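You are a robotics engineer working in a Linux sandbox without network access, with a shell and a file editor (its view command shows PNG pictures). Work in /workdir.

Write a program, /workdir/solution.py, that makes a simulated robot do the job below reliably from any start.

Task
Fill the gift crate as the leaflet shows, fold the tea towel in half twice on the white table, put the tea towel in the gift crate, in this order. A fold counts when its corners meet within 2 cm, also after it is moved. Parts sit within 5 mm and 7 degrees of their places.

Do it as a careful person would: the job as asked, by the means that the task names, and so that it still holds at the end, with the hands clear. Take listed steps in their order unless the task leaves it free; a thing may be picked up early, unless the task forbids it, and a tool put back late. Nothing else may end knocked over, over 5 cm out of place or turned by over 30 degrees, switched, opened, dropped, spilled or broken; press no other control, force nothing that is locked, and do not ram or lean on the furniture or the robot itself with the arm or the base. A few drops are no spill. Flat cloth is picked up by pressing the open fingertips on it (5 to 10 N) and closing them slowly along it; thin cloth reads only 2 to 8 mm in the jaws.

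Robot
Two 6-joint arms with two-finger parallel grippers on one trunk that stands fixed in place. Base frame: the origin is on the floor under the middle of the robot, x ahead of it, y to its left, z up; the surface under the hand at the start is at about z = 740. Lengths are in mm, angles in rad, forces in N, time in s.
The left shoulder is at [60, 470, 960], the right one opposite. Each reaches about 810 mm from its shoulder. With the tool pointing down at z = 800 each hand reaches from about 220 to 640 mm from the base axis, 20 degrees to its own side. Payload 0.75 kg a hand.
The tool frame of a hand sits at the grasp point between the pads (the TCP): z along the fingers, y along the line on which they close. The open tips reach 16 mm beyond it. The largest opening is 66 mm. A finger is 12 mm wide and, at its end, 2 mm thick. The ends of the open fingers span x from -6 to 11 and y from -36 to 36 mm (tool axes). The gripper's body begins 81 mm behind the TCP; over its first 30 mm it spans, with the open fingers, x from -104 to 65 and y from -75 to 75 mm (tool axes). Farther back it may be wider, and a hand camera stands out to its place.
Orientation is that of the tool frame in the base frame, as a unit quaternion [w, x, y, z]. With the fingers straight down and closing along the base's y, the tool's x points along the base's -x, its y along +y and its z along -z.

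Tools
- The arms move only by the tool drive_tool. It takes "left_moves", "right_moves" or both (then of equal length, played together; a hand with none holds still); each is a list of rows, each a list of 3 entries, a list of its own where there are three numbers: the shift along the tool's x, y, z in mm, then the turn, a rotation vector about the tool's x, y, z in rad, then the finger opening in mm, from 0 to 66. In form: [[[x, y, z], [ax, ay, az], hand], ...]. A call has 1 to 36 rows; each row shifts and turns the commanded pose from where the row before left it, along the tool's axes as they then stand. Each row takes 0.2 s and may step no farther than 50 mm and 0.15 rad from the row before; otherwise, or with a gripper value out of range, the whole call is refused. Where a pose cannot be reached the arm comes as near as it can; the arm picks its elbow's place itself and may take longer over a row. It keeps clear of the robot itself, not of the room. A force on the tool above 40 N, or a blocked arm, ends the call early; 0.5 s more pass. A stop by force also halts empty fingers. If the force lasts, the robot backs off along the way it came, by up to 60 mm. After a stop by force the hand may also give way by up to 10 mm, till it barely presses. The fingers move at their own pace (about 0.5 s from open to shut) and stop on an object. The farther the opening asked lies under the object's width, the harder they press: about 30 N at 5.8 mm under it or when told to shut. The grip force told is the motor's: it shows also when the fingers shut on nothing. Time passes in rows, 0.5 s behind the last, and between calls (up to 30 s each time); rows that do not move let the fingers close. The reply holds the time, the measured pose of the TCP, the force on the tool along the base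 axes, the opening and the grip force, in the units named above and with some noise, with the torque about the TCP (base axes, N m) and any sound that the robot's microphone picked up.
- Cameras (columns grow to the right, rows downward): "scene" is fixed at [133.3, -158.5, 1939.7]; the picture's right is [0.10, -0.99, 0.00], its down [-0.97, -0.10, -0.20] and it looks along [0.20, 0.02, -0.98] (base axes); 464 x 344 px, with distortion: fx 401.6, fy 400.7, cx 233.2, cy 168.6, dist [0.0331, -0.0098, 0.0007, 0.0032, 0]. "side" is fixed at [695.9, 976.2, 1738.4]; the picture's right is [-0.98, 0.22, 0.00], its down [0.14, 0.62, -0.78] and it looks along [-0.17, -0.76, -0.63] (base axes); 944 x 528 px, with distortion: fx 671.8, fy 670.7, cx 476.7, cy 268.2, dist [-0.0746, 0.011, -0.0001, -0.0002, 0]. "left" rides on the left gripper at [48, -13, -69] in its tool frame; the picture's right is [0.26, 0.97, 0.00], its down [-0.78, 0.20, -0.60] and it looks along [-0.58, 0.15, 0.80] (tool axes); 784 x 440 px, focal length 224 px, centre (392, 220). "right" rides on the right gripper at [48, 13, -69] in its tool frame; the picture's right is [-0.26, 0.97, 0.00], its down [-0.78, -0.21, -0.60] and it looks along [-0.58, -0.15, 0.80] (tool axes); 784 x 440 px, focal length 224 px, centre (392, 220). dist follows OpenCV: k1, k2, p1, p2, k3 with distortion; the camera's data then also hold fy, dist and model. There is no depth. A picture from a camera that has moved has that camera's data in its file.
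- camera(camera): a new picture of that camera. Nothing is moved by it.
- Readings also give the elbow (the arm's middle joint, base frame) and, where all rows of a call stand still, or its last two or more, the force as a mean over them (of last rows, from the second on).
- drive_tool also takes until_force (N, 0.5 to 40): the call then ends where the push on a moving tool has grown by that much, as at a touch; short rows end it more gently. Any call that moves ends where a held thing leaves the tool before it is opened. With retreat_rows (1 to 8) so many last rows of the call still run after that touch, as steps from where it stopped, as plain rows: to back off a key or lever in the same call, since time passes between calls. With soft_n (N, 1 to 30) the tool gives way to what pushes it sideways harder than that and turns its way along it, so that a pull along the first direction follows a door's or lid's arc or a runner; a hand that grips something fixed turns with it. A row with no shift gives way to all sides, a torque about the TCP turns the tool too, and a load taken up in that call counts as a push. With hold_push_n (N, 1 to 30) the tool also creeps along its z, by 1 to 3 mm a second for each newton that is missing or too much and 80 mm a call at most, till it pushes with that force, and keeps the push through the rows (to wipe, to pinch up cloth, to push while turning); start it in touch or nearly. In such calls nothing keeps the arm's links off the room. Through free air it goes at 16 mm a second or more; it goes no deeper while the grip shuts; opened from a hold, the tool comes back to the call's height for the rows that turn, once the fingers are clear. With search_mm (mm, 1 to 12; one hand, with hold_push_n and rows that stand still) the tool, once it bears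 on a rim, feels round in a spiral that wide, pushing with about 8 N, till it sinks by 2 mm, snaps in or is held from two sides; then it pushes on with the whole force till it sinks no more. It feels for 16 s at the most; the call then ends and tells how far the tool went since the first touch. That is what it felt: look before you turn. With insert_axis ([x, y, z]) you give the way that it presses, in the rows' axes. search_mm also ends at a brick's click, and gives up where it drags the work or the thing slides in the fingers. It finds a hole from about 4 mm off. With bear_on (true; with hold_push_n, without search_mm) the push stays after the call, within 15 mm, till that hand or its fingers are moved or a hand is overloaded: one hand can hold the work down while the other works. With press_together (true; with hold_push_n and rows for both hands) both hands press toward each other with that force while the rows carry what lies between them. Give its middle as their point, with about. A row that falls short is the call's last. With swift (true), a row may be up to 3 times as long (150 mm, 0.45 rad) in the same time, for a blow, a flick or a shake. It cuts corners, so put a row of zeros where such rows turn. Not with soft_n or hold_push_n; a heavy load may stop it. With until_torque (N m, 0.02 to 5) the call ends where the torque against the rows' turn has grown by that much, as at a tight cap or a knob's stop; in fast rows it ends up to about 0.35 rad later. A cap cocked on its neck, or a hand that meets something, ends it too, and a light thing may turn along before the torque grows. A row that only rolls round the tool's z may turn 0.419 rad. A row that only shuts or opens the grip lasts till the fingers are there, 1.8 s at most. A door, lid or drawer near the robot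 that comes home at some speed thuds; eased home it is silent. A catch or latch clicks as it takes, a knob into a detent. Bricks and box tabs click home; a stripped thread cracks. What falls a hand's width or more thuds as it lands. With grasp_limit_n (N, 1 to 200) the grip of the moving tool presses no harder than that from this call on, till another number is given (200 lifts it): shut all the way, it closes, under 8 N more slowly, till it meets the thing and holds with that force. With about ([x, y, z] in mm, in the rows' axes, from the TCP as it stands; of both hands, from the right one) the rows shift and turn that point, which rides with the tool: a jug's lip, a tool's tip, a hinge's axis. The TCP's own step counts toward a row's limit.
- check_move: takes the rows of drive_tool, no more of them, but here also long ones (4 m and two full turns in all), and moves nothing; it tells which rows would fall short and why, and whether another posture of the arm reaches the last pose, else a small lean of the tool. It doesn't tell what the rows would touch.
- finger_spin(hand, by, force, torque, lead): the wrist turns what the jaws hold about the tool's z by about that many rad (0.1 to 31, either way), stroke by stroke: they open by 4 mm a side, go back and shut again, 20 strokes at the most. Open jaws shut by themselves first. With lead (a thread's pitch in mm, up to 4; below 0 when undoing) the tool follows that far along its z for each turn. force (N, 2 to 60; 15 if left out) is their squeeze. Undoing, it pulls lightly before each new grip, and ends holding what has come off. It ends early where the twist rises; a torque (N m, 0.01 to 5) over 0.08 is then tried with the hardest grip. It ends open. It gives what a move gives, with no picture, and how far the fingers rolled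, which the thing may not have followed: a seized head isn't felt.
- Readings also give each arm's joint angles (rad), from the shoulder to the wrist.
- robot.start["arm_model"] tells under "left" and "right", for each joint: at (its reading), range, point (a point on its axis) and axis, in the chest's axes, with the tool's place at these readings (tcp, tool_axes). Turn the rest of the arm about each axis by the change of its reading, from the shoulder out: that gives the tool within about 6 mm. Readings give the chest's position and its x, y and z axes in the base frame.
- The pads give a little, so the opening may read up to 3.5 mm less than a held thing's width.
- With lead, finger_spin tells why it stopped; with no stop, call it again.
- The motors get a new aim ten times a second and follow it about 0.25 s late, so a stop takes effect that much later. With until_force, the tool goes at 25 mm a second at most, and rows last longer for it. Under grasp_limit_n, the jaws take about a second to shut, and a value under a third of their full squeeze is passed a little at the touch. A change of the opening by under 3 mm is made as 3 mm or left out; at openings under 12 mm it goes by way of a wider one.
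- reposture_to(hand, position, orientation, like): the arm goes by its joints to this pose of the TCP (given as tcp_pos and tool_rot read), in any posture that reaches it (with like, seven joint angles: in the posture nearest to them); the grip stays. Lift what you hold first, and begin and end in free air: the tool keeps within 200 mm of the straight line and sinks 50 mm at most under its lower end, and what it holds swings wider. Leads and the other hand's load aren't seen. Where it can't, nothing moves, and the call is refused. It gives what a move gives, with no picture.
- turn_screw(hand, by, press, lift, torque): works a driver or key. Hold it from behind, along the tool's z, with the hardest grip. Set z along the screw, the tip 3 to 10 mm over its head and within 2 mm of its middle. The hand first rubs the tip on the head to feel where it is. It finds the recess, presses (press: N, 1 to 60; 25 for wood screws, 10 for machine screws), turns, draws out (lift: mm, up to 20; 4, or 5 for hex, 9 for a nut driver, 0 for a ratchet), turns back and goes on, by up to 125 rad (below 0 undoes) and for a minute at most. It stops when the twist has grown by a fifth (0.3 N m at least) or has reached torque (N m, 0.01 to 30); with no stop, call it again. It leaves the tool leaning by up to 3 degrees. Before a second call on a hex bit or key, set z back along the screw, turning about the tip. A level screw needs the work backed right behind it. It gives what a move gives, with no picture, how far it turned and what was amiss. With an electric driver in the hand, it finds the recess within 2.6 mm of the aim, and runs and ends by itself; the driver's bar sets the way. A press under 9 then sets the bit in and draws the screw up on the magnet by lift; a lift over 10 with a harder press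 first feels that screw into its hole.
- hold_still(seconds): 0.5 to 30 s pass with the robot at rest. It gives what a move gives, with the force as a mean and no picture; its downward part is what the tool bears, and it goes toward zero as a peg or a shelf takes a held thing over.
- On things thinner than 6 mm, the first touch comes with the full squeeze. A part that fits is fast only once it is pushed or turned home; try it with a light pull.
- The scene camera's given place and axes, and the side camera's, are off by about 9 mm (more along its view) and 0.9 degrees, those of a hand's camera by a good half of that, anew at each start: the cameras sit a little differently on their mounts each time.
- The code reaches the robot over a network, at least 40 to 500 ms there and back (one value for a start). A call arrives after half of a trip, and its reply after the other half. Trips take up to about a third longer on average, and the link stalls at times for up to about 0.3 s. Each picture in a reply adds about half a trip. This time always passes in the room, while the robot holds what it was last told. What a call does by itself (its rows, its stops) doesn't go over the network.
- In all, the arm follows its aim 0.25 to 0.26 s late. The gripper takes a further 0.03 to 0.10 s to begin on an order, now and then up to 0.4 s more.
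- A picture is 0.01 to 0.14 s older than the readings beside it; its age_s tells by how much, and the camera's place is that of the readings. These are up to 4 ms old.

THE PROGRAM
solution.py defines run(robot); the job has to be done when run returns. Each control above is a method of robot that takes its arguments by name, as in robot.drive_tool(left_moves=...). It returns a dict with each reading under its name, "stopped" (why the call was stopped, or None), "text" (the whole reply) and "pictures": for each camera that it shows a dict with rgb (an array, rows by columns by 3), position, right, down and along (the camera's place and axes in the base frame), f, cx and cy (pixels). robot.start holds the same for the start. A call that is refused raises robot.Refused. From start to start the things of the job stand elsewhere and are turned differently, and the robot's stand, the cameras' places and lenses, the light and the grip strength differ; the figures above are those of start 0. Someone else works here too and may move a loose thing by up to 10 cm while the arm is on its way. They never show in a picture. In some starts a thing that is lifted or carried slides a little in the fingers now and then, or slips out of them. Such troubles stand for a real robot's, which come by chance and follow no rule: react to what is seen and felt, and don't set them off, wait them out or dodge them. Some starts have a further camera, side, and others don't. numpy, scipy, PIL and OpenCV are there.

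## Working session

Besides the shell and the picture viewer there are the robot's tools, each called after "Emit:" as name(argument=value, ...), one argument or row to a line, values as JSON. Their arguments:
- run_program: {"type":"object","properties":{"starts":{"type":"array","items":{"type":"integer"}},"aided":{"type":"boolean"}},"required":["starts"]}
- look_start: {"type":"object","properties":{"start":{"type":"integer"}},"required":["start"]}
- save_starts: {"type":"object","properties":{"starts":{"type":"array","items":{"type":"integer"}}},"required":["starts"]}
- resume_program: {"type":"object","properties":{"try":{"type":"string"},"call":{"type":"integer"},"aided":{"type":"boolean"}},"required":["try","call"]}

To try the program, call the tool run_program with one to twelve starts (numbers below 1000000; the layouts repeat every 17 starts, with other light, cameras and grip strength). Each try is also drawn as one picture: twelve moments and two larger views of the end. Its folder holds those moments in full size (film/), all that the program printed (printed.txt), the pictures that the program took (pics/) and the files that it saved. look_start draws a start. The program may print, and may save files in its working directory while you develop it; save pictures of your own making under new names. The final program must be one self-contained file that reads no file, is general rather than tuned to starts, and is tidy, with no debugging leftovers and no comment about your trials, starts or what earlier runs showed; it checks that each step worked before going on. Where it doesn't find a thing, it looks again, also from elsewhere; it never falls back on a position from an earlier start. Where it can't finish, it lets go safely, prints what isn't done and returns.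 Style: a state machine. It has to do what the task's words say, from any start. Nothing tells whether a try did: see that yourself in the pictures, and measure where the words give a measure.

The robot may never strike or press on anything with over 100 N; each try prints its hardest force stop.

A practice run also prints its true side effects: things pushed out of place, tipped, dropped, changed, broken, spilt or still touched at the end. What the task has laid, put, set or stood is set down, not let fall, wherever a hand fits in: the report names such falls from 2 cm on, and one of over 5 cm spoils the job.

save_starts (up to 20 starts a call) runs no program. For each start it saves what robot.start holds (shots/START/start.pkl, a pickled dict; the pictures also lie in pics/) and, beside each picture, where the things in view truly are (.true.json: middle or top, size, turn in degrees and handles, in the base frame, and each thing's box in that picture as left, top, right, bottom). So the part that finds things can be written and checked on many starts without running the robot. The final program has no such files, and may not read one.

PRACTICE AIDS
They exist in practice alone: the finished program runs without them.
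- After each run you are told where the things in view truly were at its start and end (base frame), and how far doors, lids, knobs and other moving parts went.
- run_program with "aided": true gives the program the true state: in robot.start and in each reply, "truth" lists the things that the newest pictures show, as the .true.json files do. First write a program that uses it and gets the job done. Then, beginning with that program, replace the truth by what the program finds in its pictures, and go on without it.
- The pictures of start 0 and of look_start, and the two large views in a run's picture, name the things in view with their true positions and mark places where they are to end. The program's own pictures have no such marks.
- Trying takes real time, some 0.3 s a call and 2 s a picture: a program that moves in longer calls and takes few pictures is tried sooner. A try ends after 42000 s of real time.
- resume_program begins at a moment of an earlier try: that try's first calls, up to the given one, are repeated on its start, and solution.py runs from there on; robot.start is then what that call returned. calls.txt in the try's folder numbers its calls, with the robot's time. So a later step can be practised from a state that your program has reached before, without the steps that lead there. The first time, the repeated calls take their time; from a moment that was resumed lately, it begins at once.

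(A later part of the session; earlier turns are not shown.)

```bash
cd /workdir; cat src/j_job.py; cat exp/dev.py; cat tmp/fake.py
```

```text
# --------------------------------------------------------------------------
# The state machine
# --------------------------------------------------------------------------

class Job:
    def __init__(self, robot):
        self.bench = Bench(robot)
        self.packer, self.folder = Packer(self.bench), Folder(self.bench)
        self.state = State.SURVEY
        self.mishaps = collections.Counter()
        self.block_place = None  # where the slotted block belongs while it stands aside
        self.stowed = False

    def steps(self):
        """For each state, its step and the state that follows a mishap in it."""
        packer, folder = self.packer, self.folder
        return {
            State.SURVEY: (packer.survey, State.SURVEY),
            State.NEXT_PART: (packer.next_part, State.RESCUE_PART),
            State.FIND_PART: (packer.find_part, State.RESCUE_PART),
            State.PICK: (packer.pick, State.RESCUE_PART),
            State.CARRY: (packer.carry, State.RESCUE_PART),
            State.HAND_OVER: (packer.hand_over, State.RESCUE_PART),
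            State.SET_ASIDE: (packer.set_aside, State.RESCUE_PART),
            State.PLACE: (packer.place, State.RESCUE_PART),
            State.CHECK_PART: (packer.check_part, State.RESCUE_PART),
            State.RESCUE_PART: (packer.rescue_part, State.RESCUE_PART),
            State.MAKE_ROOM: (folder.make_room, State.GIVE_UP),
            State.MOVE_BLOCK: (self.move_block, State.RESCUE_BLOCK),
            State.LIFT_TOWEL: (folder.lift_towel, State.RESCUE_TOWEL),
            State.TAKE_DIAGONAL: (folder.take_diagonal, State.RESCUE_TOWEL),
            State.TAKE_EDGE: (folder.take_edge, State.RESCUE_TOWEL),
            State.SPREAD: (folder.spread, State.RESCUE_TOWEL),
            State.TAKE_END: (folder.take_end, State.RESCUE_TOWEL),
            State.FIRST_FOLD: (folder.first_fold, State.RESCUE_TOWEL),
            State.TURN_TOWEL: (folder.turn_towel, State.RESCUE_TOWEL),
            State.SECOND_FOLD: (folder.second_fold, State.RESCUE_TOWEL),
            State.TAKE_FOLDED: (folder.take_folded, State.RESCUE_TOWEL),
            State.STOW: (folder.stow, State.RESCUE_TOWEL),
            State.RESCUE_TOWEL: (folder.rescue_towel, State.RESCUE_TOWEL),
            State.INSPECT: (self.inspect, State.RESCUE_TOWEL),
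            State.RETURN_BLOCK: (self.return_block, State.RESCUE_BLOCK),
            State.RESCUE_BLOCK: (self.rescue_block, State.RESCUE_BLOCK),
        }

    def shift_block(self, places):
        """Carry the block to the first of these places that the left hand can reach."""
        bench, block = self.bench, self.bench.block
        ways = self.packer.ways(bench.left, block, block.pose)
        for place in places:
            for _, grip, T in ways:
                aside = access(bench.left, block, place, grip, grip.wide, bench.obstacles(block))[1]
                if aside is not None:
                    dbg('block to', aside[:3, 3])  # DEV
                    self.packer.take(block, bench.left, grip, T)
                    self.packer.put_down(block, aside)
                    return

    def move_block(self):
        block = self.bench.block
        self.block_place = block.pose if self.block_place is None else self.block_place
        reserved = Solid(box((-40, -180, 0), (280, 190, 10)) + self.folder.site)
        self.shift_block(self.packer.free_places(block, pose(R=block.pose[:3, :3]), block.pose[:3, 3], reserved))
        return State.LIFT_TOWEL

    def return_block(self):
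        if self.block_place is not None:
            self.shift_block([self.block_place])
        self.bench.park()
        return State.DONE

    def rescue_block(self):
        bench, block = self.bench, self.bench.block
        if block.arm is not None and block.grip.fits(block.arm.width):
            self.packer.put_down(block, standing(block.arm.pose @ block.in_hand))
        self.packer.get_clear(block)
        block.pose = standing(bench.search(find_block, bench.left, block.last)[1].pose)
        return State.RETURN_BLOCK if self.stowed else State.MOVE_BLOCK

    def inspect(self):
        """See that the towel lies within the crate."""
        bench = self.bench
        bench.park()
        points = apply(inv(bench.crate), bench.towel_points(bench.look(), z=TABLE + 20))
        dbg('inspect', len(points), points.min(0), points.max(0), [seat_err(p) for p in bench.parts])  # DEV
        self.stowed = True
        return State.RETURN_BLOCK

    def give_up(self, reason):
        """Set down what the hands hold, and tell what is left to do."""
        bench, packer = self.bench, self.packer
        for part in filter(None, map(bench.load, bench.arms)):
            with contextlib.suppress(Trouble):
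                packer.put_away(part)
        with contextlib.suppress(Trouble):
            if self.folder.yaws:
                self.folder.rescue_towel()
            bench.park()
        undone = [f"the {part.name} is not in its place" for part in bench.parts if not part.packed]
        undone += ["the slotted block is not back in its place" if self.stowed else "the towel is not folded and in the crate"]
        print(f"Stopped, because {reason}. Not done: {'; '.join(undone)}.")

    def run(self):
        while self.state is not State.DONE:
            step, fallback = self.steps()[self.state]
            checkpoint(self)  # DEV
            try:
                self.state = step()
            except (Trouble, self.bench.robot.Refused) as trouble:
                dbg('TROUBLE', self.state.name, trouble); [self.bench.look(a) for a in (*self.bench.arms, None)]  # DEV
                self.mishaps[fallback, self.packer.part] += 1
                self.mishaps[fallback, self.packer.part] += 2 * (fallback is State.RESCUE_TOWEL)  # DEV
                if fallback is State.GIVE_UP or self.mishaps[fallback, self.packer.part] > 5:
                    self.give_up(f"in step {self.state.name} {trouble}")
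                    return
                self.state = fallback
        print("The crate is filled, and the folded towel lies in it.")


def run(robot):
    Job(robot).run()

NAMES = {'red jar': 'rhubarb sauce jar', 'purple jar': 'chia jam jar', 'yellow jar': 'maple syrup jar', 'green jar': 'chutney jar', 'divider': 'crate divider', 'spoon': 'jam spoon', 'dipper': 'syrup dipper'}
def g6(g): return np.r_[g[:3], g[3:] / DEG].round(1)
def gs(g): return '%s/%d/w%d' % (apply(g.tool, TIP).round(), round(math.acos(-g.tool[2, 2]) / DEG), g.width)
def err(part, T):
    t = LOG.truth.get(NAMES.get(part.name))
    if not t: return '--'
    return np.r_[apply(T, part.model.high * UP / 2) - t['centre'], wrap(heading(T[:3, 0]) / DEG - t['yaw'], 180) * (part.turns is TWOFOLD), math.acos(min(1, T[2, 2])) / DEG, t['tilt']].round(1)
def seat_err(part):
    t, c = LOG.truth.get(NAMES.get(part.name)), LOG.truth.get('gift crate')
    if not t: return '--'
    C = level(at_height(c['centre'], 740), c['yaw'] * DEG)
    return np.r_[apply(inv(C @ part.home), t['centre']) - part.model.high * UP / 2, wrap(t['yaw'] - c['yaw'], 180), t['tilt']].round(1)
def rel_err(b, part, T):
    t, c = LOG.truth.get(NAMES.get(part.name)), LOG.truth.get('gift crate')
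    if not t: return '--'
    return (apply(inv(b.crate) @ T, part.model.high * UP / 2) - apply(inv(level(at_height(c['centre'], 740), c['yaw'] * DEG)), t['centre'])).round(1)
def own(): return np.array(LOG.truth['tea towel']['own_corners'])
def gaps(): C = own(); return [int(norm(C[i] - C[j])) for i, j in ((0, 3), (1, 2), (0, 1), (2, 3), (0, 2), (1, 3))]
def checkpoint(job):
    "save what is needed to resume"
    b = job.bench
    dbg('==', job.state.name)
    d = dict(state=job.state.name, err=[o.error for o in (b.scene, b.left, b.right)], seat=[a.seat for a in b.arms],
             arm=[(a.command, a.opening, a.aim, a.trim, a.play) for a in b.arms], crate=b.crate if CRATE in b.marks else None,
             fix=list(b.fixtures.values()), heap=b.heap and b.heap.parts[0], edges=b.edges,
             parts=[dict(p.__dict__, model=None, grips=None, turns=None, arm=p.arm and p.arm.side, grip=p.grip and p.grips.index(p.grip)) for p in b.parts + [b.block]],
             part=job.packer.part and job.packer.part.name,
             folder={k: [tuple(c) for c in v] if k == 'corners' and v else v for k, v in job.folder.__dict__.items() if k not in ('bench', 'left', 'right', 'yaws', 'pinches')}, pinches={a.side: tuple(y) for a, y in job.folder.pinches.items()}, yaws={a.side: y for a, y in job.folder.yaws.items()})
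    _cps[LOG.n] = d; _pk.dump(_cps, open('cp.pkl', 'wb'))
_cps = {}
def restore(robot, run, n):
    d = _pk.load(open('/workdir/runs/%s/cp.pkl' % run, 'rb'))[n]
    now = robot.start
    first = _pk.load(open('/workdir/shots/0/start.pkl', 'rb'))
    robot.start = first; job = Job(robot); b = job.bench; robot.start = dict(now, pictures=now.get('pictures') or {})
    b.survey = Survey()
    for o, e, s in zip((b.scene, b.left, b.right), d['err'], (SCENE_SPREAD, ARM_SPREAD, ARM_SPREAD)):
        o.error = e; b.survey.register(o, s); b.survey.add([o], lambda x, e=e, s=s: (x - e) / s * 30)
    for a, s, c in zip(b.arms, d['seat'], d['arm']):
        a.read(now if 'left_tcp_pos' in now else robot.hold_still(seconds=0.5)); a.seat = s; a.command, a.opening, a.aim, a.trim, a.play = c
    b.marks[CRATE] = m = b.survey.landmark(d['crate']); b.survey.add([m], lambda e: e / vec(.5, .5, .003))
    b.fixtures = dict(zip((HOLDER, LEAFLET), d['fix'])); b.heap = None if d['heap'] is None else Solid(d['heap']); b.edges = d['edges']
    for p, q in zip(b.parts + [b.block], d['parts']):
        p.__dict__.update({k: v for k, v in q.items() if k in ('pose', 'last', 'in_hand', 'packed', 'home')})
        p.arm = q['arm'] and getattr(b, q['arm']); p.grip = None if q['grip'] is None else p.grips[min(q['grip'], len(p.grips) - 1)]
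        if p.name == d['part']: job.packer.part = p
    job.folder.__dict__.update(d['folder']); job.folder.yaws = {getattr(b, k): v for k, v in d['yaws'].items()}
    job.folder.corners = [Corner(*c) for c in d['folder'].get('corners') or []]
    job.folder.pinches = {getattr(b, k): Pinch(*v) for k, v in d.get('pinches', {}).items()}
    for (k, (T, w)), p in zip(sorted(d.get('grips', {}).items()), FLAT_PINCHES):
        job.folder.pinches[getattr(b, k)] = p._replace(point=vec(1, 1, 0) * (6 + w / 2) - p.away * w / 2, opening=w)
    job.state = State[d['state']]
    return job
def guarded(f):
    try: f()
    except Exception as e:
        import traceback; dbg(traceback.format_exc()); print(repr(e)[:200])
def auto_restore(robot):
    import glob
    now = robot.start
    for fn in sorted(glob.glob('/workdir/runs/0[2-9]*/cp.pkl')):
        try: cps = _pk.load(open(fn, 'rb'))
        except Exception: continue
        f = open(fn.replace('cp.pkl', 'log.pkl'), 'rb'); last = hit = None
        while True:
            try: n, name, kw, r, t = _pk.load(f)
            except Exception: break
            last = r if 'left_tcp_pos' in r else last
            if n in cps and abs(last['time_s'] - now.get('time_s', last['time_s'])) < 4:
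                if 'left_tcp_pos' not in now: now = robot.start = robot.hold_still(seconds=0.5)
                if all(norm(np.subtract(last[k], now[k])) < 1.2 for k in ('left_tcp_pos', 'right_tcp_pos')):
                    hit = n
        if hit is not None: dbg('restored', fn, hit); job = restore(robot, fn.split('/')[-2], hit); job.bench.look(); return job
FILM = 0
def film(f, paths):
    "play a pinch in pieces, with pictures"
    if FILM and len(paths[0].rows) > 9:
        for k in (-5, -2):
            heads = []
            for p in paths: h = copy.copy(p); h.rows, p.rows = p.rows[:k], p.rows[k:]; heads.append(h)
            f.play(*heads); [f.bench.look(p.arm) for p in paths]; dbg('   film', *[(p.arm.width, tips(p.arm).round(1), round(p.arm.force[2])) for p in paths], *own())
def side_view():
    with contextlib.suppress(Exception): LOG.camera(camera='side')
def more(*a): pass
"dry run of the whole job against a kinematic stand-in (no pictures): tests planning and code paths"
exec(open('exp/v2.py').read()); exec(open('exp/dev.py').read())
import time,traceback,sys
LAY=pickle.load(open('tmp/lay.pkl','rb'));LF=pickle.load(open('tmp/leaf.pkl','rb'))
LF[1]=dict(centre=(779,146,873),yaw=-90);LF[10]=dict(centre=(737,65,873),yaw=-87)
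V='-v' in sys.argv
def dbg(*a):
    if a[0]=='TROUBLE': print('   ',[(x.name,x.lineno) for x in traceback.extract_tb(a[2].__traceback__)][1:4])
    if V or a[0] in ('TROUBLE','trail','site','set aside','block to','unreachable','HIT','  scoop'): print('  ',*a)
def checkpoint(j): dbg('==',j.state.name)
gaps=seat_err=lambda *a:0
class F: pass
class RB:
    Refused=type("R",(Exception,),{})
    truth={}
    def camera(s,camera): pass
import os
if os.environ.get('EXP'): exec(open(os.environ['EXP']).read()); Folder.turn_towel, Folder.stow = page, stow; Folder.rescue_towel = lambda self: State.DONE
def go(s):
    global LOG,own
    LOG=r=RB();r.start,th=load(0);job=Job(r);b=job.bench;l=LAY[s];th=load(s)[1];r.truth={'tea towel':0};r.rows=0
    def run(*paths,**o):
        n=max((len(p.rows) for p in paths),default=0);r.rows+=n+4;worst=99
        for i in range(n):
            for p in paths:
                if not p.rows: continue
                a=p.arm;old=a.command;a.command,a.opening,a.aim,a.trim,a.play=p.rows[min(i,len(p.rows)-1)];a.joints=a.aim;a.reading=a.links(a.aim)[2]
                g=gap(old,a.command);assert norm(g[:3])<150 and norm(g[3:])<.45,g
                a.width=max(a.opening,r.w.get(a,2))
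                c=clearance(hand(round(a.width)),a.pose,b.things(job.packer.part or b.block)+[(hand(round(b.other(a).width)),b.other(a).pose),(ROOM,pose(-12*UP))],5)
                worst=min(worst,c)
                if c<0 and V: print('     hit',a.side,i,n,round(c),a.pose[:3,3].round(),[k for k,o in enumerate(b.things(job.packer.part or b.block)+[(hand(round(b.other(a).width)),b.other(a).pose)]) if clearance(hand(round(a.width)),a.pose,[o],5)<0])
        if worst<-3.5: dbg('HIT',job.state.name,round(worst),job.packer.part and job.packer.part.name)
    r.w={};b.run=run
    def look(arm=None,alone=False):
        v=F();v.arm=arm;v.hidden=0;v.cover=lambda *a:0;return v
    b.look=look;b.check_load=b.look_at_crate=lambda *a:None
    ci=job.packer.close_in
    def close_in(arm,part,grip,*a): r.w[arm]=grip.width;return ci(arm,part,grip,*a)
    job.packer.close_in=close_in;job.packer.sight=lambda arm,part,belief:belief
    pd=job.packer.put_down
    def put_down(*a): pd(*a);r.w={}
    job.packer.put_down=put_down
    def cp(*a): r.w={};return True
    job.packer.seated=cp
    b.marks[CRATE]=b.survey.landmark(l['C']);b.block.pose=l['B'];t=LF[s];b.fixtures={HOLDER:l['H'],LEAFLET:level(at_height(t['centre'],740),(t['yaw']+90)*DEG)@pose((-96,0,0))}
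    t=th['white table_top']['top'];b.edges=(t[0]-310,t[1]+445);c=np.array(th['tea towel']['corners']);c[:,2]=740;b.heap=Solid(np.vstack([c,(c+c.mean(0))/2+55*UP]))
    for p in b.parts: p.pose=l['B']@IN_BLOCK if p.name=='divider' else l['H']@IN_HOLDER[p.name] if p.name in IN_HOLDER else l[p.name]
    f=job.folder
    def patch(v):
        n=job.state.name;S=f.site
        if n=='LIFT_TOWEL': return np.vstack([c,c*.9+.1*c.mean(0)])
        if n=='TAKE_EDGE': return np.array([S+(5,35,0),S+(5,140,0)])
        if n=='SPREAD' or n=='SECOND_FOLD' and f.yaws: return np.array([S+(5,0,0),S+(5,100,0)])
        if n=='STOW': return np.array([k.tip+75*EX for k in f.corners])
        return np.array([k.tip+d*EX for k in f.corners for d in (0,210 if n=='FIRST_FOLD' else 150)])
    f.patch=patch;b.towel_points=lambda *a,**k:np.zeros((1,3))
    def own(): return np.zeros((1,3))
    f.corner_in=lambda v,e,r=0:(e,True)
    f.lowest_in=lambda a,g:((a.pose@a.seat)[:3,3],tips(b.other(a))+(30,-20,-(380+10*(s%8))))
    job.state=State.NEXT_PART
    if '-t' in sys.argv:
        for p in b.parts: p.packed=True
    b.park();t0=time.time()
    try: job.run()
    except Exception: print(traceback.format_exc(limit=-3))
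    print(s,job.state.name,'sim',r.rows//5,'cpu',round(time.time()-t0),flush=True)
for s in [int(a) for a in sys.argv[1:] if a[0]!='-'] or range(17): go(s)
```

```bash
cd /workdir; cat src/a_geom.py src/c_arm.py
```

```text
import collections
import contextlib
import copy
import enum
import functools
import itertools
import math
import re

import cv2
import numpy as np
from scipy import ndimage
from scipy.optimize import least_squares
from scipy.spatial import ConvexHull
from scipy.spatial.transform import Rotation

cv2.setNumThreads(1)

# --------------------------------------------------------------------------
# Geometry. Poses are 4x4 matrices, lengths mm, angles rad.
# --------------------------------------------------------------------------

DEG = math.pi / 180
EX, EY, UP = np.eye(3)
TOOL_DOWN = np.diag([-1.0, 1.0, -1.0])


def vec(*v):
    return np.array(v, float)


def norm(v):
    return float(np.linalg.norm(v))


def unit(v):
    v = np.asarray(v, float)
    return v / (np.linalg.norm(v, axis=-1, keepdims=True) + 1e-12)


def wrap(angle, period=2 * math.pi):
    return (angle + period / 2) % period - period / 2


def ramp(x, zero, one):
    return np.clip((x - zero) / (one - zero), 0, 1)


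def heading(v):
    return math.atan2(v[1], v[0])


def toward(angle):
    return vec(math.cos(angle), math.sin(angle), 0)


def at_height(p, z):
    return vec(p[0], p[1], z)


def rot(v):
    return cv2.Rodrigues(np.asarray(v, float))[0]


def rotvec(R):
    return Rotation.from_matrix(R).as_rotvec()


def pose(p=(0, 0, 0), R=np.eye(3)):
    T = np.eye(4)
    T[:3, :3], T[:3, 3] = R, p
    return T


def level(p, yaw=0.0):
    return pose(p, rot(yaw * UP))


def twist(x):
    return pose(x[:3], rot(x[3:6]))


def inv(T):
    return pose(-T[:3, :3].T @ T[:3, 3], T[:3, :3].T)


def apply(T, points):
    return np.asarray(points, float) @ T[:3, :3].T + T[:3, 3]


def shifted(T, d):
    return pose(T[:3, 3] + d, T[:3, :3])


def nudged(T, x):
    """T shifted by x[:3] and turned about its own origin by x[3:], both in base axes."""
    return pose(T[:3, 3] + x[:3], rot(x[3:6]) @ T[:3, :3])


def gap(A, B):
    """The nudge that takes A to B."""
    return np.r_[B[:3, 3] - A[:3, 3], rotvec(B[:3, :3] @ A[:3, :3].T)]


def downward(yaw, lean=0.0, lean_to=None):
    """Tool axes: fingers down, camera looking toward yaw, tips leaning toward lean_to."""
    lean_to = yaw if lean_to is None else lean_to
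    return rot(-lean * toward(lean_to + math.pi / 2)) @ rot(yaw * UP) @ TOOL_DOWN


def tool_yaw(T):
    """The yaw that `downward` takes to give these axes."""
    R = T[:3, :3] @ TOOL_DOWN
    return math.atan2(R[1, 0] - R[0, 1], R[0, 0] + R[1, 1])


def box(lo, hi):
    return np.array(list(itertools.product(*zip(lo, hi))), float)


def cylinder(radius, low, high, sides=16):
    ring = [radius * (1 + 3.3 / sides ** 2) * toward(2 * math.pi * i / sides) for i in range(sides)]
    return np.array([p + z * UP for z in (low, high) for p in ring])


def ellipsoid(radii, height):
    rings = [cylinder(math.cos(a), math.sin(a), -math.sin(a), 12) for a in vec(11, 33, 55, 77) * DEG]
    return np.vstack(rings) * radii + height * UP


def pieces(a, b, length):
    """The line from a to b cut into short edges, as an array (n, 2, 3)."""
    a, b = np.asarray(a, float), np.asarray(b, float)
    p = np.linspace(a, b, max(1, round(norm(b - a) / length)) + 1)
    return np.stack([p[:-1], p[1:]], 1)


class Solid:
    """Convex parts, each given by its corners."""

    def __init__(self, *parts):
        self.parts = [np.asarray(part, float) for part in parts]
        self.planes, self.ridges, self.flanks = [], [], []
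        for part in self.parts:
            hull = ConvexHull(part)
            bends = [(i, j, k) for (i, k), j in np.ndenumerate(hull.neighbors)
                     if i < j and hull.equations[i, :3] @ hull.equations[j, :3] < 0.9999]
            self.planes.append(np.unique(hull.equations.round(4), axis=0))
            self.ridges.append(np.array([part[np.delete(hull.simplices[i], k)] for i, _, k in bends]))
            self.flanks.append(np.array([hull.equations[[i, j]] for i, j, _ in bends]))
        points = np.vstack(self.parts + [pieces(a, b, max(9, norm(b - a) / 30))[:, 0] for a, b in np.concatenate(self.ridges)])
        self.points = points[np.unique((points / 4).round(), axis=0, return_index=True)[1]]
        self.low, self.high = points.min(0), points.max(0)

    def silhouette(self, index, eye):
        """The edges that bound a part as seen from the eye, each with the part on its left."""
        facing = self.flanks[index] @ np.r_[eye, 1] > 0
        edges = self.ridges[index][facing[:, 0] != facing[:, 1]]
        side = np.cross(edges[:, 0] - eye, edges[:, 1] - eye) @ (self.parts[index].mean(0) - eye)
        return np.where(side[:, None, None] < 0, edges, edges[:, ::-1])

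    def distance(self, points, far):
        """How near some points come, up to `far`; below zero where they are inside."""
        points = points[((points > self.low - abs(far)) & (points < self.high + abs(far))).all(1)]
        if not len(points):
            return far
        return min(far, *((planes[:, :3] @ points.T + planes[:, 3:]).max(0).min() for planes in self.planes))


def clearance(solid, T, others, far=30.0):
    """The gap between a solid at T and other solids with their poses, up to `far`."""
    for other, place in others:
        relative = inv(place) @ T
        points = apply(relative, solid.points)
        if (points.min(0) < other.high + abs(far)).all() and (points.max(0) > other.low - abs(far)).all():
            far = solid.distance(apply(inv(relative), other.points), other.distance(points, far))
    return far


# --------------------------------------------------------------------------
# The arms: kinematics, shape, and the error between reading and true pose
# --------------------------------------------------------------------------

OPEN = 66.0
TIP = vec(3, 0, 16)  # middle of the fingertips in the tool frame
FLANGE = np.array([[0.0, 0, 1], [0, 1, 0], [-1, 0, 0]])

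# One finger in the tool frame, y counted from its pad: straight edges and convex parts.
FINGER_EDGES = [((-2.1, 0.33, 14.7), (-23.6, 6.3, -44.7)), ((7.0, 0.1, 17.95), (-0.2, 0.0, 17.7)),
                ((14.9, 14.75, -12.0), (8.9, 2.35, 17.2)), ((8.0, 2.2, -21.9), (11.3, 4.2, -39.6)),
                ((11.5, 5.9, -50.95), (2.0, 6.2, -50.75))]
FINGER_PARTS = [
    [(8, 0, 18), (-1, 0, 18), (9, 2, 17), (-1, 2, 17), (15, 15, -12), (-12, 15, -12),
     (19, 4, -37), (20, 24, -37), (-26, 7, -50), (-26, 25, -50)],
    [(x, y, z) for x, z in ((20, -36), (28, -44), (30, -50), (19, -80), (-26, -50), (-26, -80)) for y in (5, 27)]]
# The rest of the hand: rail, housing, camera and wrist.
PALM_PARTS = [box((-32, -75, -111), (24, 75, -81)),
              [(x, y, z) for x, z in ((-104, -97), (-114, -119), (-68, -138), (-32, -134), (-32, -108))
               for y in (-25, 25)],
              box((24, -22, -92), (65, 22, -68)), box((-38, -38, -220), (38, 38, -111))]

# Joint zeros, place and tilt of the arm's foot, and the camera's seat: how far each may be off.
ARM_SPREAD = np.r_[vec(0.8, 0.7, 0.7, 2.5, 1.8, 2.5) * DEG, 7, 7, 7, vec(0.15, 0.15) * DEG,
                   3.5, 3.5, 3.5, vec(0.35, 0.35, 0.35) * DEG]
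# How far each joint trails its command, and what a stretched arm adds to that.
FRICTION = vec(2.4, 4.0, 6.6, 3.0, 4.0, 1.8) / 1000
STRETCH_FRICTION = vec(0, 9.7, 0, 0, 0, 0) / 1000
STRETCH_SAG = vec(0, 17, 11, 0, 0, 0) / 1000


class Arm:
    def __init__(self, side, start):
        model = start["arm_model"][side]
        self.side = side
        self.outward = 1 if side == "left" else -1
        self.signs = vec(-self.outward, 1, 1, -self.outward, 1, -self.outward)
        points = np.array(model["point"])
        self.shoulder = points[1] + start["chest position"]
        self.upper, self.fore = norm(points[3] - points[1]), norm(points[5] - points[3])
        self.length = norm(model["tcp"] - points[5])
        self.limits = np.delete(np.array(model["range"]), 2, 0)
        at = np.delete(model["at"], 2) * self.signs
        elbow = points[3] - points[1]
        self.crook = math.atan2(elbow @ toward(at[0]), elbow[2]) - at[1]
        self.error = np.zeros(len(ARM_SPREAD))
        self.read(start)
        self.seat = inv(self.reading) @ camera_pose(start["pictures"][side])
        self.opening = min(self.width, OPEN)
        self.rest()

    def rest(self):
        """Take it that the arm is told to stay where it is."""
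        self.command, self.aim = self.reading, self.solve(self.reading)
        self.trim, self.play = np.zeros(6), np.zeros(6)

    def read(self, reply):
        w, x, y, z = reply[self.side + "_tool_rot"]
        self.reading = pose(reply[self.side + "_tcp_pos"], Rotation.from_quat([x, y, z, w]).as_matrix())
        self.joints = np.delete(reply[self.side + "_joint angles"], 2) * self.signs
        self.force = np.array(reply[self.side + "_force"])
        self.width, self.grasp = reply[self.side + "_width"], reply[self.side + "_grasp_force"]

    def links(self, q):
        """Elbow, wrist and tool pose for joint angles."""
        R = rot(q[0] * UP)
        elbow = self.shoulder + R @ rot((q[1] + self.crook) * EY)[:, 2] * self.upper
        R = R @ rot((q[1] + q[2] - math.pi / 2) * EY)
        wrist = elbow + R[:, 0] * self.fore
        R = R @ rot(q[3] * EX) @ rot(q[4] * EY)
        return elbow, wrist, pose(wrist + R[:, 0] * self.length, R @ rot(q[5] * EX) @ FLANGE)

    def solve(self, T):
        """Joint angles for a tool pose as it is read, or for the nearest one in reach."""
        w = T[:3, 3] - T[:3, 2] * self.length - self.shoulder
        d, rise = min(max(norm(w), 100), self.upper + self.fore - 1), math.asin(w[2] / norm(w))
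        lift = rise + math.acos((self.upper ** 2 + d * d - self.fore ** 2) / (2 * self.upper * d))
        pitch = math.acos((self.fore ** 2 + d * d - self.upper ** 2) / (2 * self.fore * d)) - rise
        M = (rot(heading(w) * UP) @ rot(pitch * EY)).T @ T[:3, :3] @ FLANGE.T
        return vec(heading(w), math.pi / 2 - lift - self.crook, pitch + lift + self.crook,
                   math.atan2(M[1, 0], -M[2, 0]), math.acos(min(1, M[0, 0])), math.atan2(M[0, 1], M[0, 2]))

    def foot(self, error):
        return pose(self.shoulder) @ twist(np.r_[error[6:11], 0]) @ pose(-self.shoulder)

    def deviation(self, q, error):
        """The motion that takes the pose read at these joint angles to the true one."""
        return self.foot(error) @ self.links(q + error[:6])[2] @ inv(self.links(q)[2])

    def joints_for(self, T):
        """The joint readings with which the tool is truly at T."""
        return self.solve(inv(self.foot(self.error)) @ T) - self.error[:6]

    def pose_at(self, q):
        return self.foot(self.error) @ self.links(q + self.error[:6])[2]

    def strain(self, T):
        """How awkward it is to hold the tool at T; infinite where it is out of easy reach."""
        spare = self.upper + self.fore - norm(T[:3, 3] - T[:3, 2] * self.length - self.shoulder - self.error[6:9])
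        if not 8 < spare < 470:
            return math.inf
        q = self.joints_for(T)
        if q[4] < 0.22 or (q < self.limits[:, 0] + 0.04).any() or (q > self.limits[:, 1] - 0.04).any():
            return math.inf
        return 3 * ramp(spare, 90, 8) ** 2 + 2 * ramp(q[4], 0.7, 0.22) ** 2 + (q[3] / 2) ** 2 + (q[5] / 3) ** 4

    def between(self, A, B, step, eased=False):
        """Poses after A up to B, about `step` mm apart, with the joints turning evenly and no hump on the way."""
        q0, q1 = self.joints_for(A), self.joints_for(B)

        def at(s):
            T = self.pose_at(q0 + (q1 - q0) * s)
            return shifted(T, (A[2, 3] + (B[2, 3] - A[2, 3]) * s - T[2, 3]) * UP)
        track = [at(s) for s in np.linspace(0, 1, 7)]
        effort = 6 * max(max(norm(g[:3]), 300 * norm(g[3:])) for g in map(gap, track, track[1:]))
        pace = np.ones(math.ceil(effort / step + 0.01))
        pace = np.r_[0.4, pace, 0.4] if eased else pace
        return [at(s) for s in pace.cumsum() / pace.sum()]

    @property
    def pose(self):
        return self.deviation(self.joints, self.error) @ self.reading

    @property
    def goal(self):
        """The true pose that the arm was last sent to."""
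        return self.pose_at(self.aim)

    @property
    def camera(self):
        return nudged(self.seat, self.error[11:])

    def parts(self):
        """Convex parts of the whole arm as it stands."""
        elbow, wrist, _ = self.links(self.joints)
        cube, T = box((-36,) * 3, (36,) * 3), self.pose
        return ([apply(T, part) for part in fingers(FINGER_PARTS, self.width) + PALM_PARTS]
                + [np.vstack([elbow + cube, end + cube]) for end in (wrist, self.shoulder)])


def fingers(shapes, width):
    """Shapes of one finger, placed for both fingers at an opening."""
    return [(np.array(shape) + EY * width / 2) * (1, side, 1) for side in (-1, 1) for shape in shapes]


@functools.lru_cache(None)
def hand(opening):
    return Solid(*fingers(FINGER_PARTS, opening), *PALM_PARTS)


class Path:
    """Rows for one arm, given as true poses. Each joint is led by as much as its friction holds it back."""

    def __init__(self, arm):
        self.arm, self.rows = arm, []
        self.end, self.opening = arm.goal, arm.opening
        self.trim, self.play, self.wanted = arm.trim, arm.play, arm.aim + arm.trim

    def add(self, T):
        arm = self.arm
        aim = arm.joints_for(T)
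        self.play = np.clip(self.play + (aim + self.trim - self.wanted) / 0.0008, -1, 1)
        self.end, self.wanted = T, aim + self.trim
        stretch = norm((T[:3, 3] - 100 * T[:3, 2] - arm.shoulder)[:2]) / 500
        lead = self.play * (FRICTION + stretch * STRETCH_FRICTION) - stretch * STRETCH_SAG
        self.rows.append((arm.links(self.wanted + lead)[2], self.opening, aim, self.trim, self.play))
        return self

    def correct(self, gain=1.0, height=True):
        """Make up for what the arm stands off its goal; with height false, only sideways."""
        arm = self.arm
        goal = arm.goal if height else pose(at_height(arm.goal[:3, 3], arm.pose[2, 3]), arm.goal[:3, :3])
        self.trim = np.clip(self.trim + gain * (arm.joints_for(goal) - arm.joints_for(arm.pose)), -0.05, 0.05)
        return self

    def open(self, opening):
        """Set the opening for the rows that follow."""
        self.opening = float(np.clip(opening, 0, OPEN))
        return self

    def wait(self, rows):
        for _ in range(rows):
            self.add(self.end)
        return self

    def line(self, T, step=40.0, rows=None):
        """Straight to T, at most `step` mm a row. A correction fades on the way."""
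        first, way = self.end, gap(self.end, T)
        rows = rows or math.ceil(max(norm(way[:3]) / step, norm(way[3:]) / min(0.13, step / 150), 1))
        for i in range(rows):
            self.trim = self.trim * (1 - 0.8 * ramp(norm(way[:3]), 70, 130)) ** (1 / rows)
            self.add(nudged(first, way * (i + 1) / rows))
        return self

    def glide(self, T, point, rows):
        """To T with a point of the tool going straight, and the joints turning about evenly."""
        q0, q1, begin, end = *map(self.arm.joints_for, (self.end, T)), apply(self.end, point), apply(T, point)
        for s in np.arange(1, rows + 1) / rows:
            turned = self.arm.pose_at(q0 + (q1 - q0) * s)
            self.trim = self.trim * (1 - 0.8 * ramp(norm(end - begin), 70, 130)) ** (1 / rows)
            self.add(shifted(turned, begin + (end - begin) * s - apply(turned, point)))
        return self

    def by(self, d, step=40.0):
        return self.line(shifted(self.end, d), step)

    def swing(self, T, step=100.0):
        """To T with all joints turning evenly."""
        track, trim = self.arm.between(self.end, T, step, eased=True), self.trim
        for i, place in enumerate(track, 1):
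            self.trim = trim * (1 - i / len(track))
            self.add(place)
        return self
```

```bash
cd /workdir; cat src/d_rig.py src/g_bench.py
```

```text
# --------------------------------------------------------------------------
# Calibration while working: every sighting of a standing thing ties the cameras together
# --------------------------------------------------------------------------

SCENE_SPREAD = np.r_[6, 6, 10, vec(0.6, 0.6, 0.6) * DEG]
SIGHTING_NOISE = np.r_[0.6, 0.6, 0.6, vec(0.15, 0.15, 0.15) * DEG]


class Unknown:
    def __init__(self, size):
        self.error = np.zeros(size)


class Landmark(Unknown):
    """A thing that stands level and still."""

    def __init__(self, place, yaw):
        super().__init__(3)
        self.first, self.turn = level(place, yaw), pose()

    def placed(self, error):
        return nudged(self.first, vec(error[0], error[1], 0, 0, 0, error[2]))

    @property
    def pose(self):
        return self.placed(self.error) @ self.turn


class Survey:
    """Least squares over the `error` of all that is registered."""

    def __init__(self):
        self.slots, self.spread, self.facts = {}, np.zeros(0), []

    def register(self, owner, spread):
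        self.slots[owner] = np.arange(len(spread)) + len(self.spread)
        self.spread = np.r_[self.spread, spread]
        return owner

    def landmark(self, T, z=TABLE):
        return self.register(Landmark(at_height(T[:3, 3], z), heading(T[:3, 0])), (60, 60, 0.3))

    def add(self, owners, residual):
        """Add a fact: residual(*errors of the owners) should be zero, with unit variance."""
        self.facts.append({"owners": owners, "residual": residual, "at": None})
        for _ in range(3):
            self.solve()

    def linearise(self, fact, index, x):
        cuts = np.cumsum([len(owner.error) for owner in fact["owners"]])[:-1]
        values = [fact["residual"](*np.split(y * self.spread[index], cuts))
                  for y in np.vstack([x, x + 1e-3 * np.eye(len(x))])]
        fact.update(at=x, value=values[0], slope=(np.array(values[1:]) - values[0]).T / 1e-3)

    def solve(self):
        x = np.concatenate([owner.error for owner in self.slots]) / self.spread
        normal, pull = np.eye(len(x)), -x
        for fact in self.facts:
            index = np.concatenate([self.slots[owner] for owner in fact["owners"]])
            fresh = fact["at"] is None
            if fresh or abs(x[index] - fact["at"]).max() > 0.4:
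                self.linearise(fact, index, x[index])
            miss = fact["value"] + fact["slope"] @ (x[index] - fact["at"])
            weight = 0.1 if fresh else 1 / (1 + miss @ miss / 25)
            normal[np.ix_(index, index)] += weight * fact["slope"].T @ fact["slope"]
            pull[index] -= weight * fact["slope"].T @ miss
        x = (x + np.linalg.solve(normal, pull)) * self.spread
        for owner, index in self.slots.items():
            owner.error = x[index]


def whitener(info, vague, noise):
    """The matrix that scales a miss to unit variance; the rows of `noise` are further errors of a fit."""
    covariance = np.linalg.inv(info + np.diag(vague ** -2.0)) + noise.T @ noise
    return np.linalg.inv(np.linalg.cholesky(covariance))


# --------------------------------------------------------------------------
# The robot: moving and looking in true coordinates
# --------------------------------------------------------------------------

class Trouble(Exception):
    """A step did not work."""


class Rig:
    def __init__(self, robot):
        self.robot = robot
        self.survey, self.tints = Survey(), collections.defaultdict(list)
        self.left, self.right = self.arms = [Arm(side, robot.start) for side in ("left", "right")]
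        self.scene = self.survey.register(Unknown(6), SCENE_SPREAD)
        for arm in self.arms:
            self.survey.register(arm, ARM_SPREAD)
            self.anchor(arm)
            self.seat_camera(self.view(arm, robot.start["pictures"][arm.side]), 1.0)

    def anchor(self, arm):
        """The fingertips lie within some millimetres of where they are read."""
        q, tip = arm.joints, arm.reading[:3, 3]
        self.survey.add([arm], lambda error: (apply(arm.deviation(q, error), tip) - tip) / 5)

    def seat_camera(self, view, scale=0.3):
        """Learn from the fingers in a picture how the hand's camera sits."""
        arm = view.arm
        seat = arm.camera
        outline = np.concatenate([pieces(a, b, 5) for a, b in FINGER_EDGES])
        one, other = fingers([outline], arm.width)
        edges = np.concatenate([one, other[:, ::-1]])
        fit = EdgeFit(View(view.picture, seat), lambda x: apply(seat @ inv(nudged(seat, x)), edges),
                      LIGHTER, ARM_SPREAD[11:] * scale, contrast=0.1)
        if fit.share > 0.5:
            found = nudged(seat, fit.x)
            scaled = whitener(3 * fit.info, 10 * ARM_SPREAD[11:], np.diag(0.03 * ARM_SPREAD[11:]))
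            self.survey.add([arm], lambda error: scaled @ gap(found, nudged(arm.seat, error[11:])))

    def view(self, arm, picture, alone=False):
        view = View(picture, tints=self.tints[arm])
        told = view.T
        view.arm, view.picture = arm, picture
        if arm is None:
            view.owner, view.placed = self.scene, lambda error: nudged(told, error)
        else:
            q, reading = arm.joints, told @ inv(arm.seat)
            view.owner = arm
            view.placed = lambda error: arm.deviation(q, error) @ reading @ nudged(arm.seat, error[11:])
            arm.reading = reading
        view.T = view.placed(view.owner.error)
        for other in [arm] if alone else self.arms:
            view.hidden |= view.cover(other.parts()[:4 if other is arm else None], 1 if arm is None else 2)
        return view

    def look(self, arm=None, alone=False):
        """A new picture from an arm's camera, or from the scene camera; `alone` if the other arm hides nothing."""
        name = "scene" if arm is None else arm.side
        return self.view(arm, self.robot.camera(camera=name)["pictures"][name], alone)

    def sighted(self, view, mark, fit):
        """Tell the survey that a rigid fit in this view shows the landmark."""
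        blur = np.r_[(fit.pose[:3, 3] - view.eye) * 0.8 / fit.size, 0, 0, 0]
        scaled = whitener(fit.info, np.r_[50, 50, 50, 0.3, 0.3, 0.3], np.vstack([np.diag(SIGHTING_NOISE), blur]))
        quarters = round(heading((inv(mark.first) @ fit.pose)[:3, 0]) / (math.pi / 2))
        before, after = inv(fit.pivot) @ view.T, level((0, 0, 0), quarters * math.pi / 2) @ inv(fit.pose) @ fit.pivot
        placed = view.placed

        def residual(camera_error, mark_error):
            return scaled @ gap(np.eye(4), before @ inv(placed(camera_error)) @ mark.placed(mark_error) @ after)
        self.survey.add([view.owner, mark], residual)
        corrected = view.placed(view.owner.error)
        fit.pose, view.T = corrected @ inv(view.T) @ fit.pose, corrected

    def run(self, *paths, **options):
        """Play paths together. Returns None, or why they were stopped; the paths then keep the rows that are left."""
        paths = [path for path in paths if path.rows]
        total = max((len(path.rows) for path in paths), default=0)
        for first in range(0, total, 36):
            moves, swift = {}, False
            for path in paths:
                arm, rows = path.arm, []
                for i in range(first, min(first + 36, total)):
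                    before = arm.command
                    arm.command, arm.opening, arm.aim, arm.trim, arm.play = path.rows[min(i, len(path.rows) - 1)]
                    step = inv(before) @ arm.command
                    shift, turn = step[:3, 3], rotvec(step[:3, :3])
                    swift |= norm(shift) > 49.9 or norm(turn) > 0.149
                    rows.append([np.round(shift, 4).tolist(), np.round(turn, 6).tolist(), arm.opening])
                moves[arm.side + "_moves"] = rows
            reply = self.robot.drive_tool(**moves, **options, **({"swift": True} if swift else {}))
            for arm in self.arms:
                arm.read(reply)
            if reply["stopped"]:
                dbg('STOP', reply["stopped"])  # DEV
                row = re.search(r"row (\d+)", reply["stopped"])
                for path in paths:
                    path.arm.rest()
                    path.rows = path.rows[first + (int(row[1]) - 1 if row else 36):] or path.rows[-1:]
                return reply["stopped"]
            if "out of reach" in reply["text"]:
                dbg('STOP', re.search(".*out of reach.*", reply["text"])[0])  # DEV
                for path in paths:
                    self.align(path.arm)
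                if any(norm(gap(path.end, path.arm.pose)[:3]) > 20 for path in paths):
                    return "it is out of reach"
        return None

    def align(self, arm):
        """Send the arm to where it is by an absolute pose, so that its commanded pose is known."""
        x, y, z, w = Rotation.from_matrix(arm.reading[:3, :3]).as_quat()
        like = np.insert(arm.joints * arm.signs, 2, 0)
        reply = self.robot.reposture_to(hand=arm.side, position=arm.reading[:3, 3].tolist(),
                                        orientation=[w, x, y, z], like=like.tolist())
        arm.rest()
        arm.read(reply)

    def settle(self, *arms, within=1.5, tries=2):
        """Make up for sag and friction until the arms stand at their goals."""
        for _ in range(tries):
            dbg('   off', *[g6(gap(arm.goal, arm.pose)) for arm in arms])  # DEV
            astray = [arm for arm in arms if norm(gap(arm.pose, arm.goal) * (1, 1, 0.5, 50, 50, 100)) > within]
            if not astray:
                return
            self.move(*(Path(arm).correct().wait(1) for arm in astray))

    def move(self, *paths, **options):
        stopped = self.run(*paths, **options)
        if stopped:
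            raise Trouble(stopped)


# --------------------------------------------------------------------------
# The bench: what stands where, and moving and looking among it
# --------------------------------------------------------------------------

WORK_AREA, CELL = ((190, -680), (810, 520)), 3.0
FLOOR = floor_plan(*WORK_AREA, CELL, TABLE)


def near(T, reach):
    return T[:2, 3] - reach, T[:2, 3] + reach


def at_floor(grid, points):
    """The values under points of a grid that is laid out like FLOOR."""
    return sample(grid, (np.asarray(points) - FLOOR[0, 0])[:, 1::-1] / CELL)


def standing(T, z=TABLE):
    return level(at_height(T[:3, 3], z), heading(T[:3, 0]))


def table_edges(view):
    """Where the white table ends toward the robot, and on the left."""
    light = np.nan_to_num(view.read(view.shades.min(-1), FLOOR), nan=-3)
    x, y = FLOOR[:, 0, 0], FLOOR[0, :, 1]
    along_x = np.percentile(light[:, abs(y) < 330], 70, axis=1)
    along_y = np.percentile(light[abs(x - 460) < 150], 70, axis=0)
    rise, fall = (ndimage.gaussian_filter1d(np.exp(profile), 2, order=1) for profile in (along_x, along_y))
    return x[(rise * (x < 340)).argmax()], y[(fall * (y > 250)).argmin()]


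class Bench(Rig):
    def __init__(self, robot):
        super().__init__(robot)
        self.parts = leaflet_parts()
        self.block = Part("block", BLOCK, (0, 0), 0, TWOFOLD,
                          [Grip((0, 0, 13), 0, lean, 44, abs(lean - 20) / 30) for lean in (0, 15, 30)])
        self.marks = {}  # model: landmark, for the things that stand still
        self.fixtures = {}  # model: pose, for the holder and the leaflet
        self.heap = None  # the room that the crumpled towel takes up
        self.edges = None  # the table's near x and its left y

    @property
    def crate(self):
        return self.marks[CRATE].pose

    def other(self, arm):
        return self.left if arm is self.right else self.right

    def nearest(self, point):
        return self.left if point[1] > 0 else self.right

    def ground(self, point):
        """The height of what a thing at this point rests on."""
        return TABLE + Crate.FLOOR * (abs(apply(inv(self.crate), point)[:2]).max() < Crate.INNER)

    def forget(self, part):
        """The part, with its stand, no longer serves as a landmark."""
        self.marks = {model: mark for model, mark in self.marks.items() if part.model not in model.members}

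    def load(self, arm):
        return next((part for part in self.parts + [self.block] if part.arm is arm), None)

    def things(self, without=None):
        """The rigid things on the table, each with its pose."""
        found = list(self.fixtures.items())
        found += [(part.model, part.pose) for part in self.parts + [self.block]
                  if part.pose is not None and part is not without and not part.packed]
        if CRATE in self.marks:
            found += [(CRATE, self.crate)] + [(part.model, self.crate @ part.home) for part in self.parts if part.packed]
        return found

    def obstacles(self, without=None):
        return [(ROOM, pose())] + self.things(without)

    def surroundings(self, arm):
        """All that an arm has to pass: the obstacles, the towel, and the other arm with its load."""
        other = self.other(arm)
        found, load = self.obstacles() + [(hand(round(other.width)), other.pose)], self.load(other)
        found += [(Solid(other.parts()[-2]), pose())]
        found += [] if self.heap is None else [(self.heap, pose())]
        return found + ([] if load is None else [(load.model, other.pose @ load.in_hand)])

    def free_space(self, things):
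        """For each point of FLOOR, how far it is from these things and from the table's edges."""
        free = ((FLOOR[..., 0] > self.edges[0]) & (FLOOR[..., 1] < self.edges[1])).astype(np.uint8)
        for solid, T in things:
            cells = (apply(T, solid.points) - FLOOR[0, 0])[:, 1::-1] / CELL
            cv2.fillConvexPoly(free, cv2.convexHull(cells.round().astype(np.int32)), 0)
        return ndimage.distance_transform_edt(free) * CELL

    def way(self, arm, T, opening=None):
        return route(arm, T, arm.opening if opening is None else opening, self.load(arm), self.surroundings(arm))

    def go(self, arm, T, opening=None):
        self.move(self.way(arm, T, opening))

    def aside(self, arm):
        """The way to a place where the arm covers nothing."""
        return self.way(arm, pose((280, 690 * arm.outward, 990), downward(0.3 * arm.outward)))

    def park(self):
        self.move(*map(self.aside, self.arms))

    def make_way(self, arm, T, reach):
        if norm(arm.pose[:3, 3] - T[:3, 3]) < reach:
            self.move(self.aside(arm))

    def squeeze(self, arm, opening):
        self.move(Path(arm).open(opening).wait(1))

    def withdraw(self, arm, d, step=12.0):
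        """Go straight by d, as far as that is in reach."""
        ends = [shifted(arm.goal, share * d) for share in (1, 0.6, 0.3)]
        self.move(Path(arm).line(next((T for T in ends if arm.strain(T) < math.inf), ends[-1]), step))

    def peek(self, arm, point, distance, yaw=0.0, lean=0.25):
        self.go(arm, gaze(arm, point, distance, yaw, lean), OPEN)
        return self.look(arm)

    def mark(self, model, view, fit):
        self.marks[model] = self.survey.landmark(fit.pose)
        self.sighted(view, self.marks[model], fit)

    def recognise(self, view, model, shift=4.0, turn=0.015):
        """Look for a standing thing where it was, and learn from it. Tells whether it shows there."""
        pivot = None if view.arm is None else pose(view.arm.pose[:3, 3])
        fit = model.fit(view, self.marks[model].pose, shift, turn, pivot)
        seen = fit.merit > 0.5 and fit.used.mean() > (0.15 if model is CRATE else 0.5)
        dbg('  rec', view.arm and view.arm.side, model.colour, len(model.parts), fit.count, fit.merit, g6(fit.x)) if fit.count else 0  # DEV
        if seen:
            self.sighted(view, self.marks[model], fit)
        return seen

    def observe(self, view, first=None):
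        """Learn from all the standing things in a view, beginning with one that may be far off."""
        if view.arm is not None and view.arm.width > 50:
            self.seat_camera(view)
        if first is None or self.recognise(view, first, 7.0, 0.035):
            for model in [model for model in self.marks if model is not first]:
                self.recognise(view, model)

    def search(self, find, arm=None, last=None):
        """Look for a thing where it was last, then from above, then from all around. Gives view and fit."""
        def views():
            if arm is not None:
                yield self.peek(arm, at_height(last[:3, 3], TABLE), 330), near(last, 150)
            self.park()
            yield self.look(), WORK_AREA
            for x, y in itertools.product((620, 380), (330, 110, -110, -330, -550)):
                seeker, other = self.arms if y > 0 else self.arms[::-1]
                if not self.load(seeker):
                    self.move(self.aside(other))
                    yield self.peek(seeker, vec(x, y, TABLE), 380), near(pose((x, y, 0)), 230)
        for view, area in views():
            fit = find(view, *area)
            dbg('  search', view.arm and view.arm.side, fit and fit.merit, fit and fit.pose[:3, 3])  # DEV
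            if fit is not None:
                return view, fit
        raise Trouble("it is nowhere to be seen")

    def acquire(self, arm, model, find, distance):
        """First sight of a landmark by a hand whose camera may still be off by some degrees."""
        place = self.marks[model].pose
        for yaw, lean in ((0, 0.1), (0.5, 0.3), (-0.5, 0.3)):
            view = self.peek(arm, place[:3, 3], distance, yaw, lean)
            rough = find(view, *near(place, 90))
            guesses = [place]
            if rough is not None:
                turn = wrap(heading(rough.pose[:3, 0]) - heading(place[:3, 0]), math.pi / 2)
                guesses.append(level(rough.pose[:3, 3], heading(place[:3, 0]) + turn))
            fit = max((model.fit(view, guess, shift, 0.05, pose(pivot[:3, 3])) for guess in guesses
                       for shift, pivot in ((18, arm.pose), (10, guess))), key=lambda fit: fit.merit)
            dbg('  acquire', arm.side, rough and rough.merit, fit.count, fit.merit, g6(fit.x))  # DEV
            if fit.merit > 0.45 and fit.used.mean() > 0.4:
                return view, fit
        raise Trouble("the hand's camera does not show it")

    def locate_crate(self):
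        """Find the crate and which way it faces, and calibrate the right arm on it."""
        def weigh(view, fit):
            pivot = None if view.arm is None else pose(view.arm.pose[:3, 3])
            first = fit.pose @ QUARTERS[-round(heading((inv(mark.first) @ fit.pose)[:3, 0]) / (math.pi / 2))]
            fits = [CRATE.fit(view, first @ turn, 2, 0.008, pivot) for turn in QUARTERS]
            best = max(fits, key=lambda fit: fit.merit)
            dbg('  crate', fit.count, [round(f.merit, 2) for f in fits], g6(fit.x))  # DEV
            if best.merit > 0.5:
                self.sighted(view, mark, best)
            merits[:] += [fit.merit for fit in fits]
            mark.turn = QUARTERS[merits.argmax()]
        self.marks.pop(CRATE, None)
        view, fit = self.search(find_crate)
        mark, merits = self.survey.landmark(fit.pose), np.zeros(4)
        self.marks[CRATE] = mark
        weigh(view, fit)
        weigh(*self.acquire(self.right, CRATE, find_crate, 330))
        for distance, yaw, lean in ((280, 0.7, 0.5), (250, 1.6, 0.1), (250, -0.6, -0.1), (220, -1.5, 0.5)):
            view = self.peek(self.right, self.crate[:3, 3], distance, yaw, lean)
            self.seat_camera(view)
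            weigh(view, CRATE.fit(view, self.crate, 7, 0.035, pose(self.right.pose[:3, 3])))

    def follow_crate(self):
        """See from above whether the crate has been moved."""
        self.park()
        view, before = self.masked(self.look()), self.crate
        fit = find_crate(view, *near(before, 130))
        if fit is not None:
            turned = min((fit.pose @ turn for turn in QUARTERS), key=lambda T: norm(gap(before, T)[3:]))
            dbg('  follow', g6(gap(before, turned)))  # DEV
            if norm(gap(before, turned) * (1, 1, 0, 0, 0, 150)) > 8:
                self.mark(CRATE, view, CRATE.fit(view, standing(turned), (4, 4, 1), 0.012))

    def masked(self, view, without=None):
        """The view with all the parts hidden that are packed or held."""
        view, placed = copy.copy(view), []
        for part in self.parts:
            if part is not without and (part.packed or part.arm is not None):
                T = self.crate @ part.home if part.packed else part.arm.pose @ part.in_hand
                placed += [apply(T, piece) for piece in part.model.parts]
        view.hidden = view.hidden | view.cover(placed, 3)
        return view

    def towel_pixels(self, view):
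        """The largest patches of red checks in a view, as a mask."""
        jars = view.cover([apply(T, model.points) for model, T in self.things() if model in JARS.values()], 3)
        red = (view.shades @ vec(1, -1.8, 0.8) > 0.11) & (view.shades[..., 0] > -1.9) & (view.hidden | jars == 0)
        labels, count = ndimage.label(red, np.ones((3, 3)))
        sizes = np.r_[0, np.bincount(labels.ravel())[1:]]
        return (ndimage.binary_fill_holes((sizes > max(150, sizes.max() / 6))[labels]) > view.hidden).astype(np.uint8)

    def towel_points(self, view, area=WORK_AREA, cell=CELL, z=TABLE + 2):
        """The points of a level grid that the towel covers."""
        plan = floor_plan(*area, cell, z)
        return plan[sample(255 * self.towel_pixels(view), view.project(plan)) > 127]

    def look_at_crate(self, arm):
        """A view of the crate, in which it lies exactly where it is thought to stand. Follows it if it has slid."""
        view = self.look(arm)
        bare = self.masked(view)
        fit = CRATE.fit(bare, self.crate, (4, 4, 2), 0.012, pose(arm.pose[:3, 3]))
        dbg('  crate', arm.side, fit.count, fit.merit, g6(fit.x))  # DEV
        if fit.count >= 15 and fit.score > 0.38:
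            if arm is self.right and (norm(fit.x[:2]) > 2.5 or abs(fit.x[5]) > 0.012):
                self.mark(CRATE, bare, fit)
            else:
                self.sighted(bare, self.marks[CRATE], fit)
            view.T = bare.T if arm is self.right else self.crate @ inv(fit.pose) @ bare.T
        elif fit.count >= 15 and arm is self.right:
            raise Trouble("the crate is not where it was")
        return view

    def check_load(self, part, *views):
        """Make sure that the hand still holds the part, and measure how."""
        arm = part.arm
        if not part.grip.fits(arm.width):
            raise Trouble("it is not in the fingers")
        belief = Belief(arm.pose @ part.in_hand, (2, 0.6, 2), (0.015, 0.05, 0.015), arm.pose @ pose(TIP - 6 * UP))
        for view in views or [self.look(arm)]:
            fit = part.model.refit(self.masked(view, part), belief, self.crate if views else None)
            dbg('  load', view.arm.side, part.name, arm.width, fit.count, fit.merit, g6(fit.x), 'err', err(part, fit.pose), rel_err(self, part, fit.pose))  # DEV
            if fit.merit > 0.35:
                belief = fit
        part.in_hand = inv(arm.pose) @ belief.pose
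```

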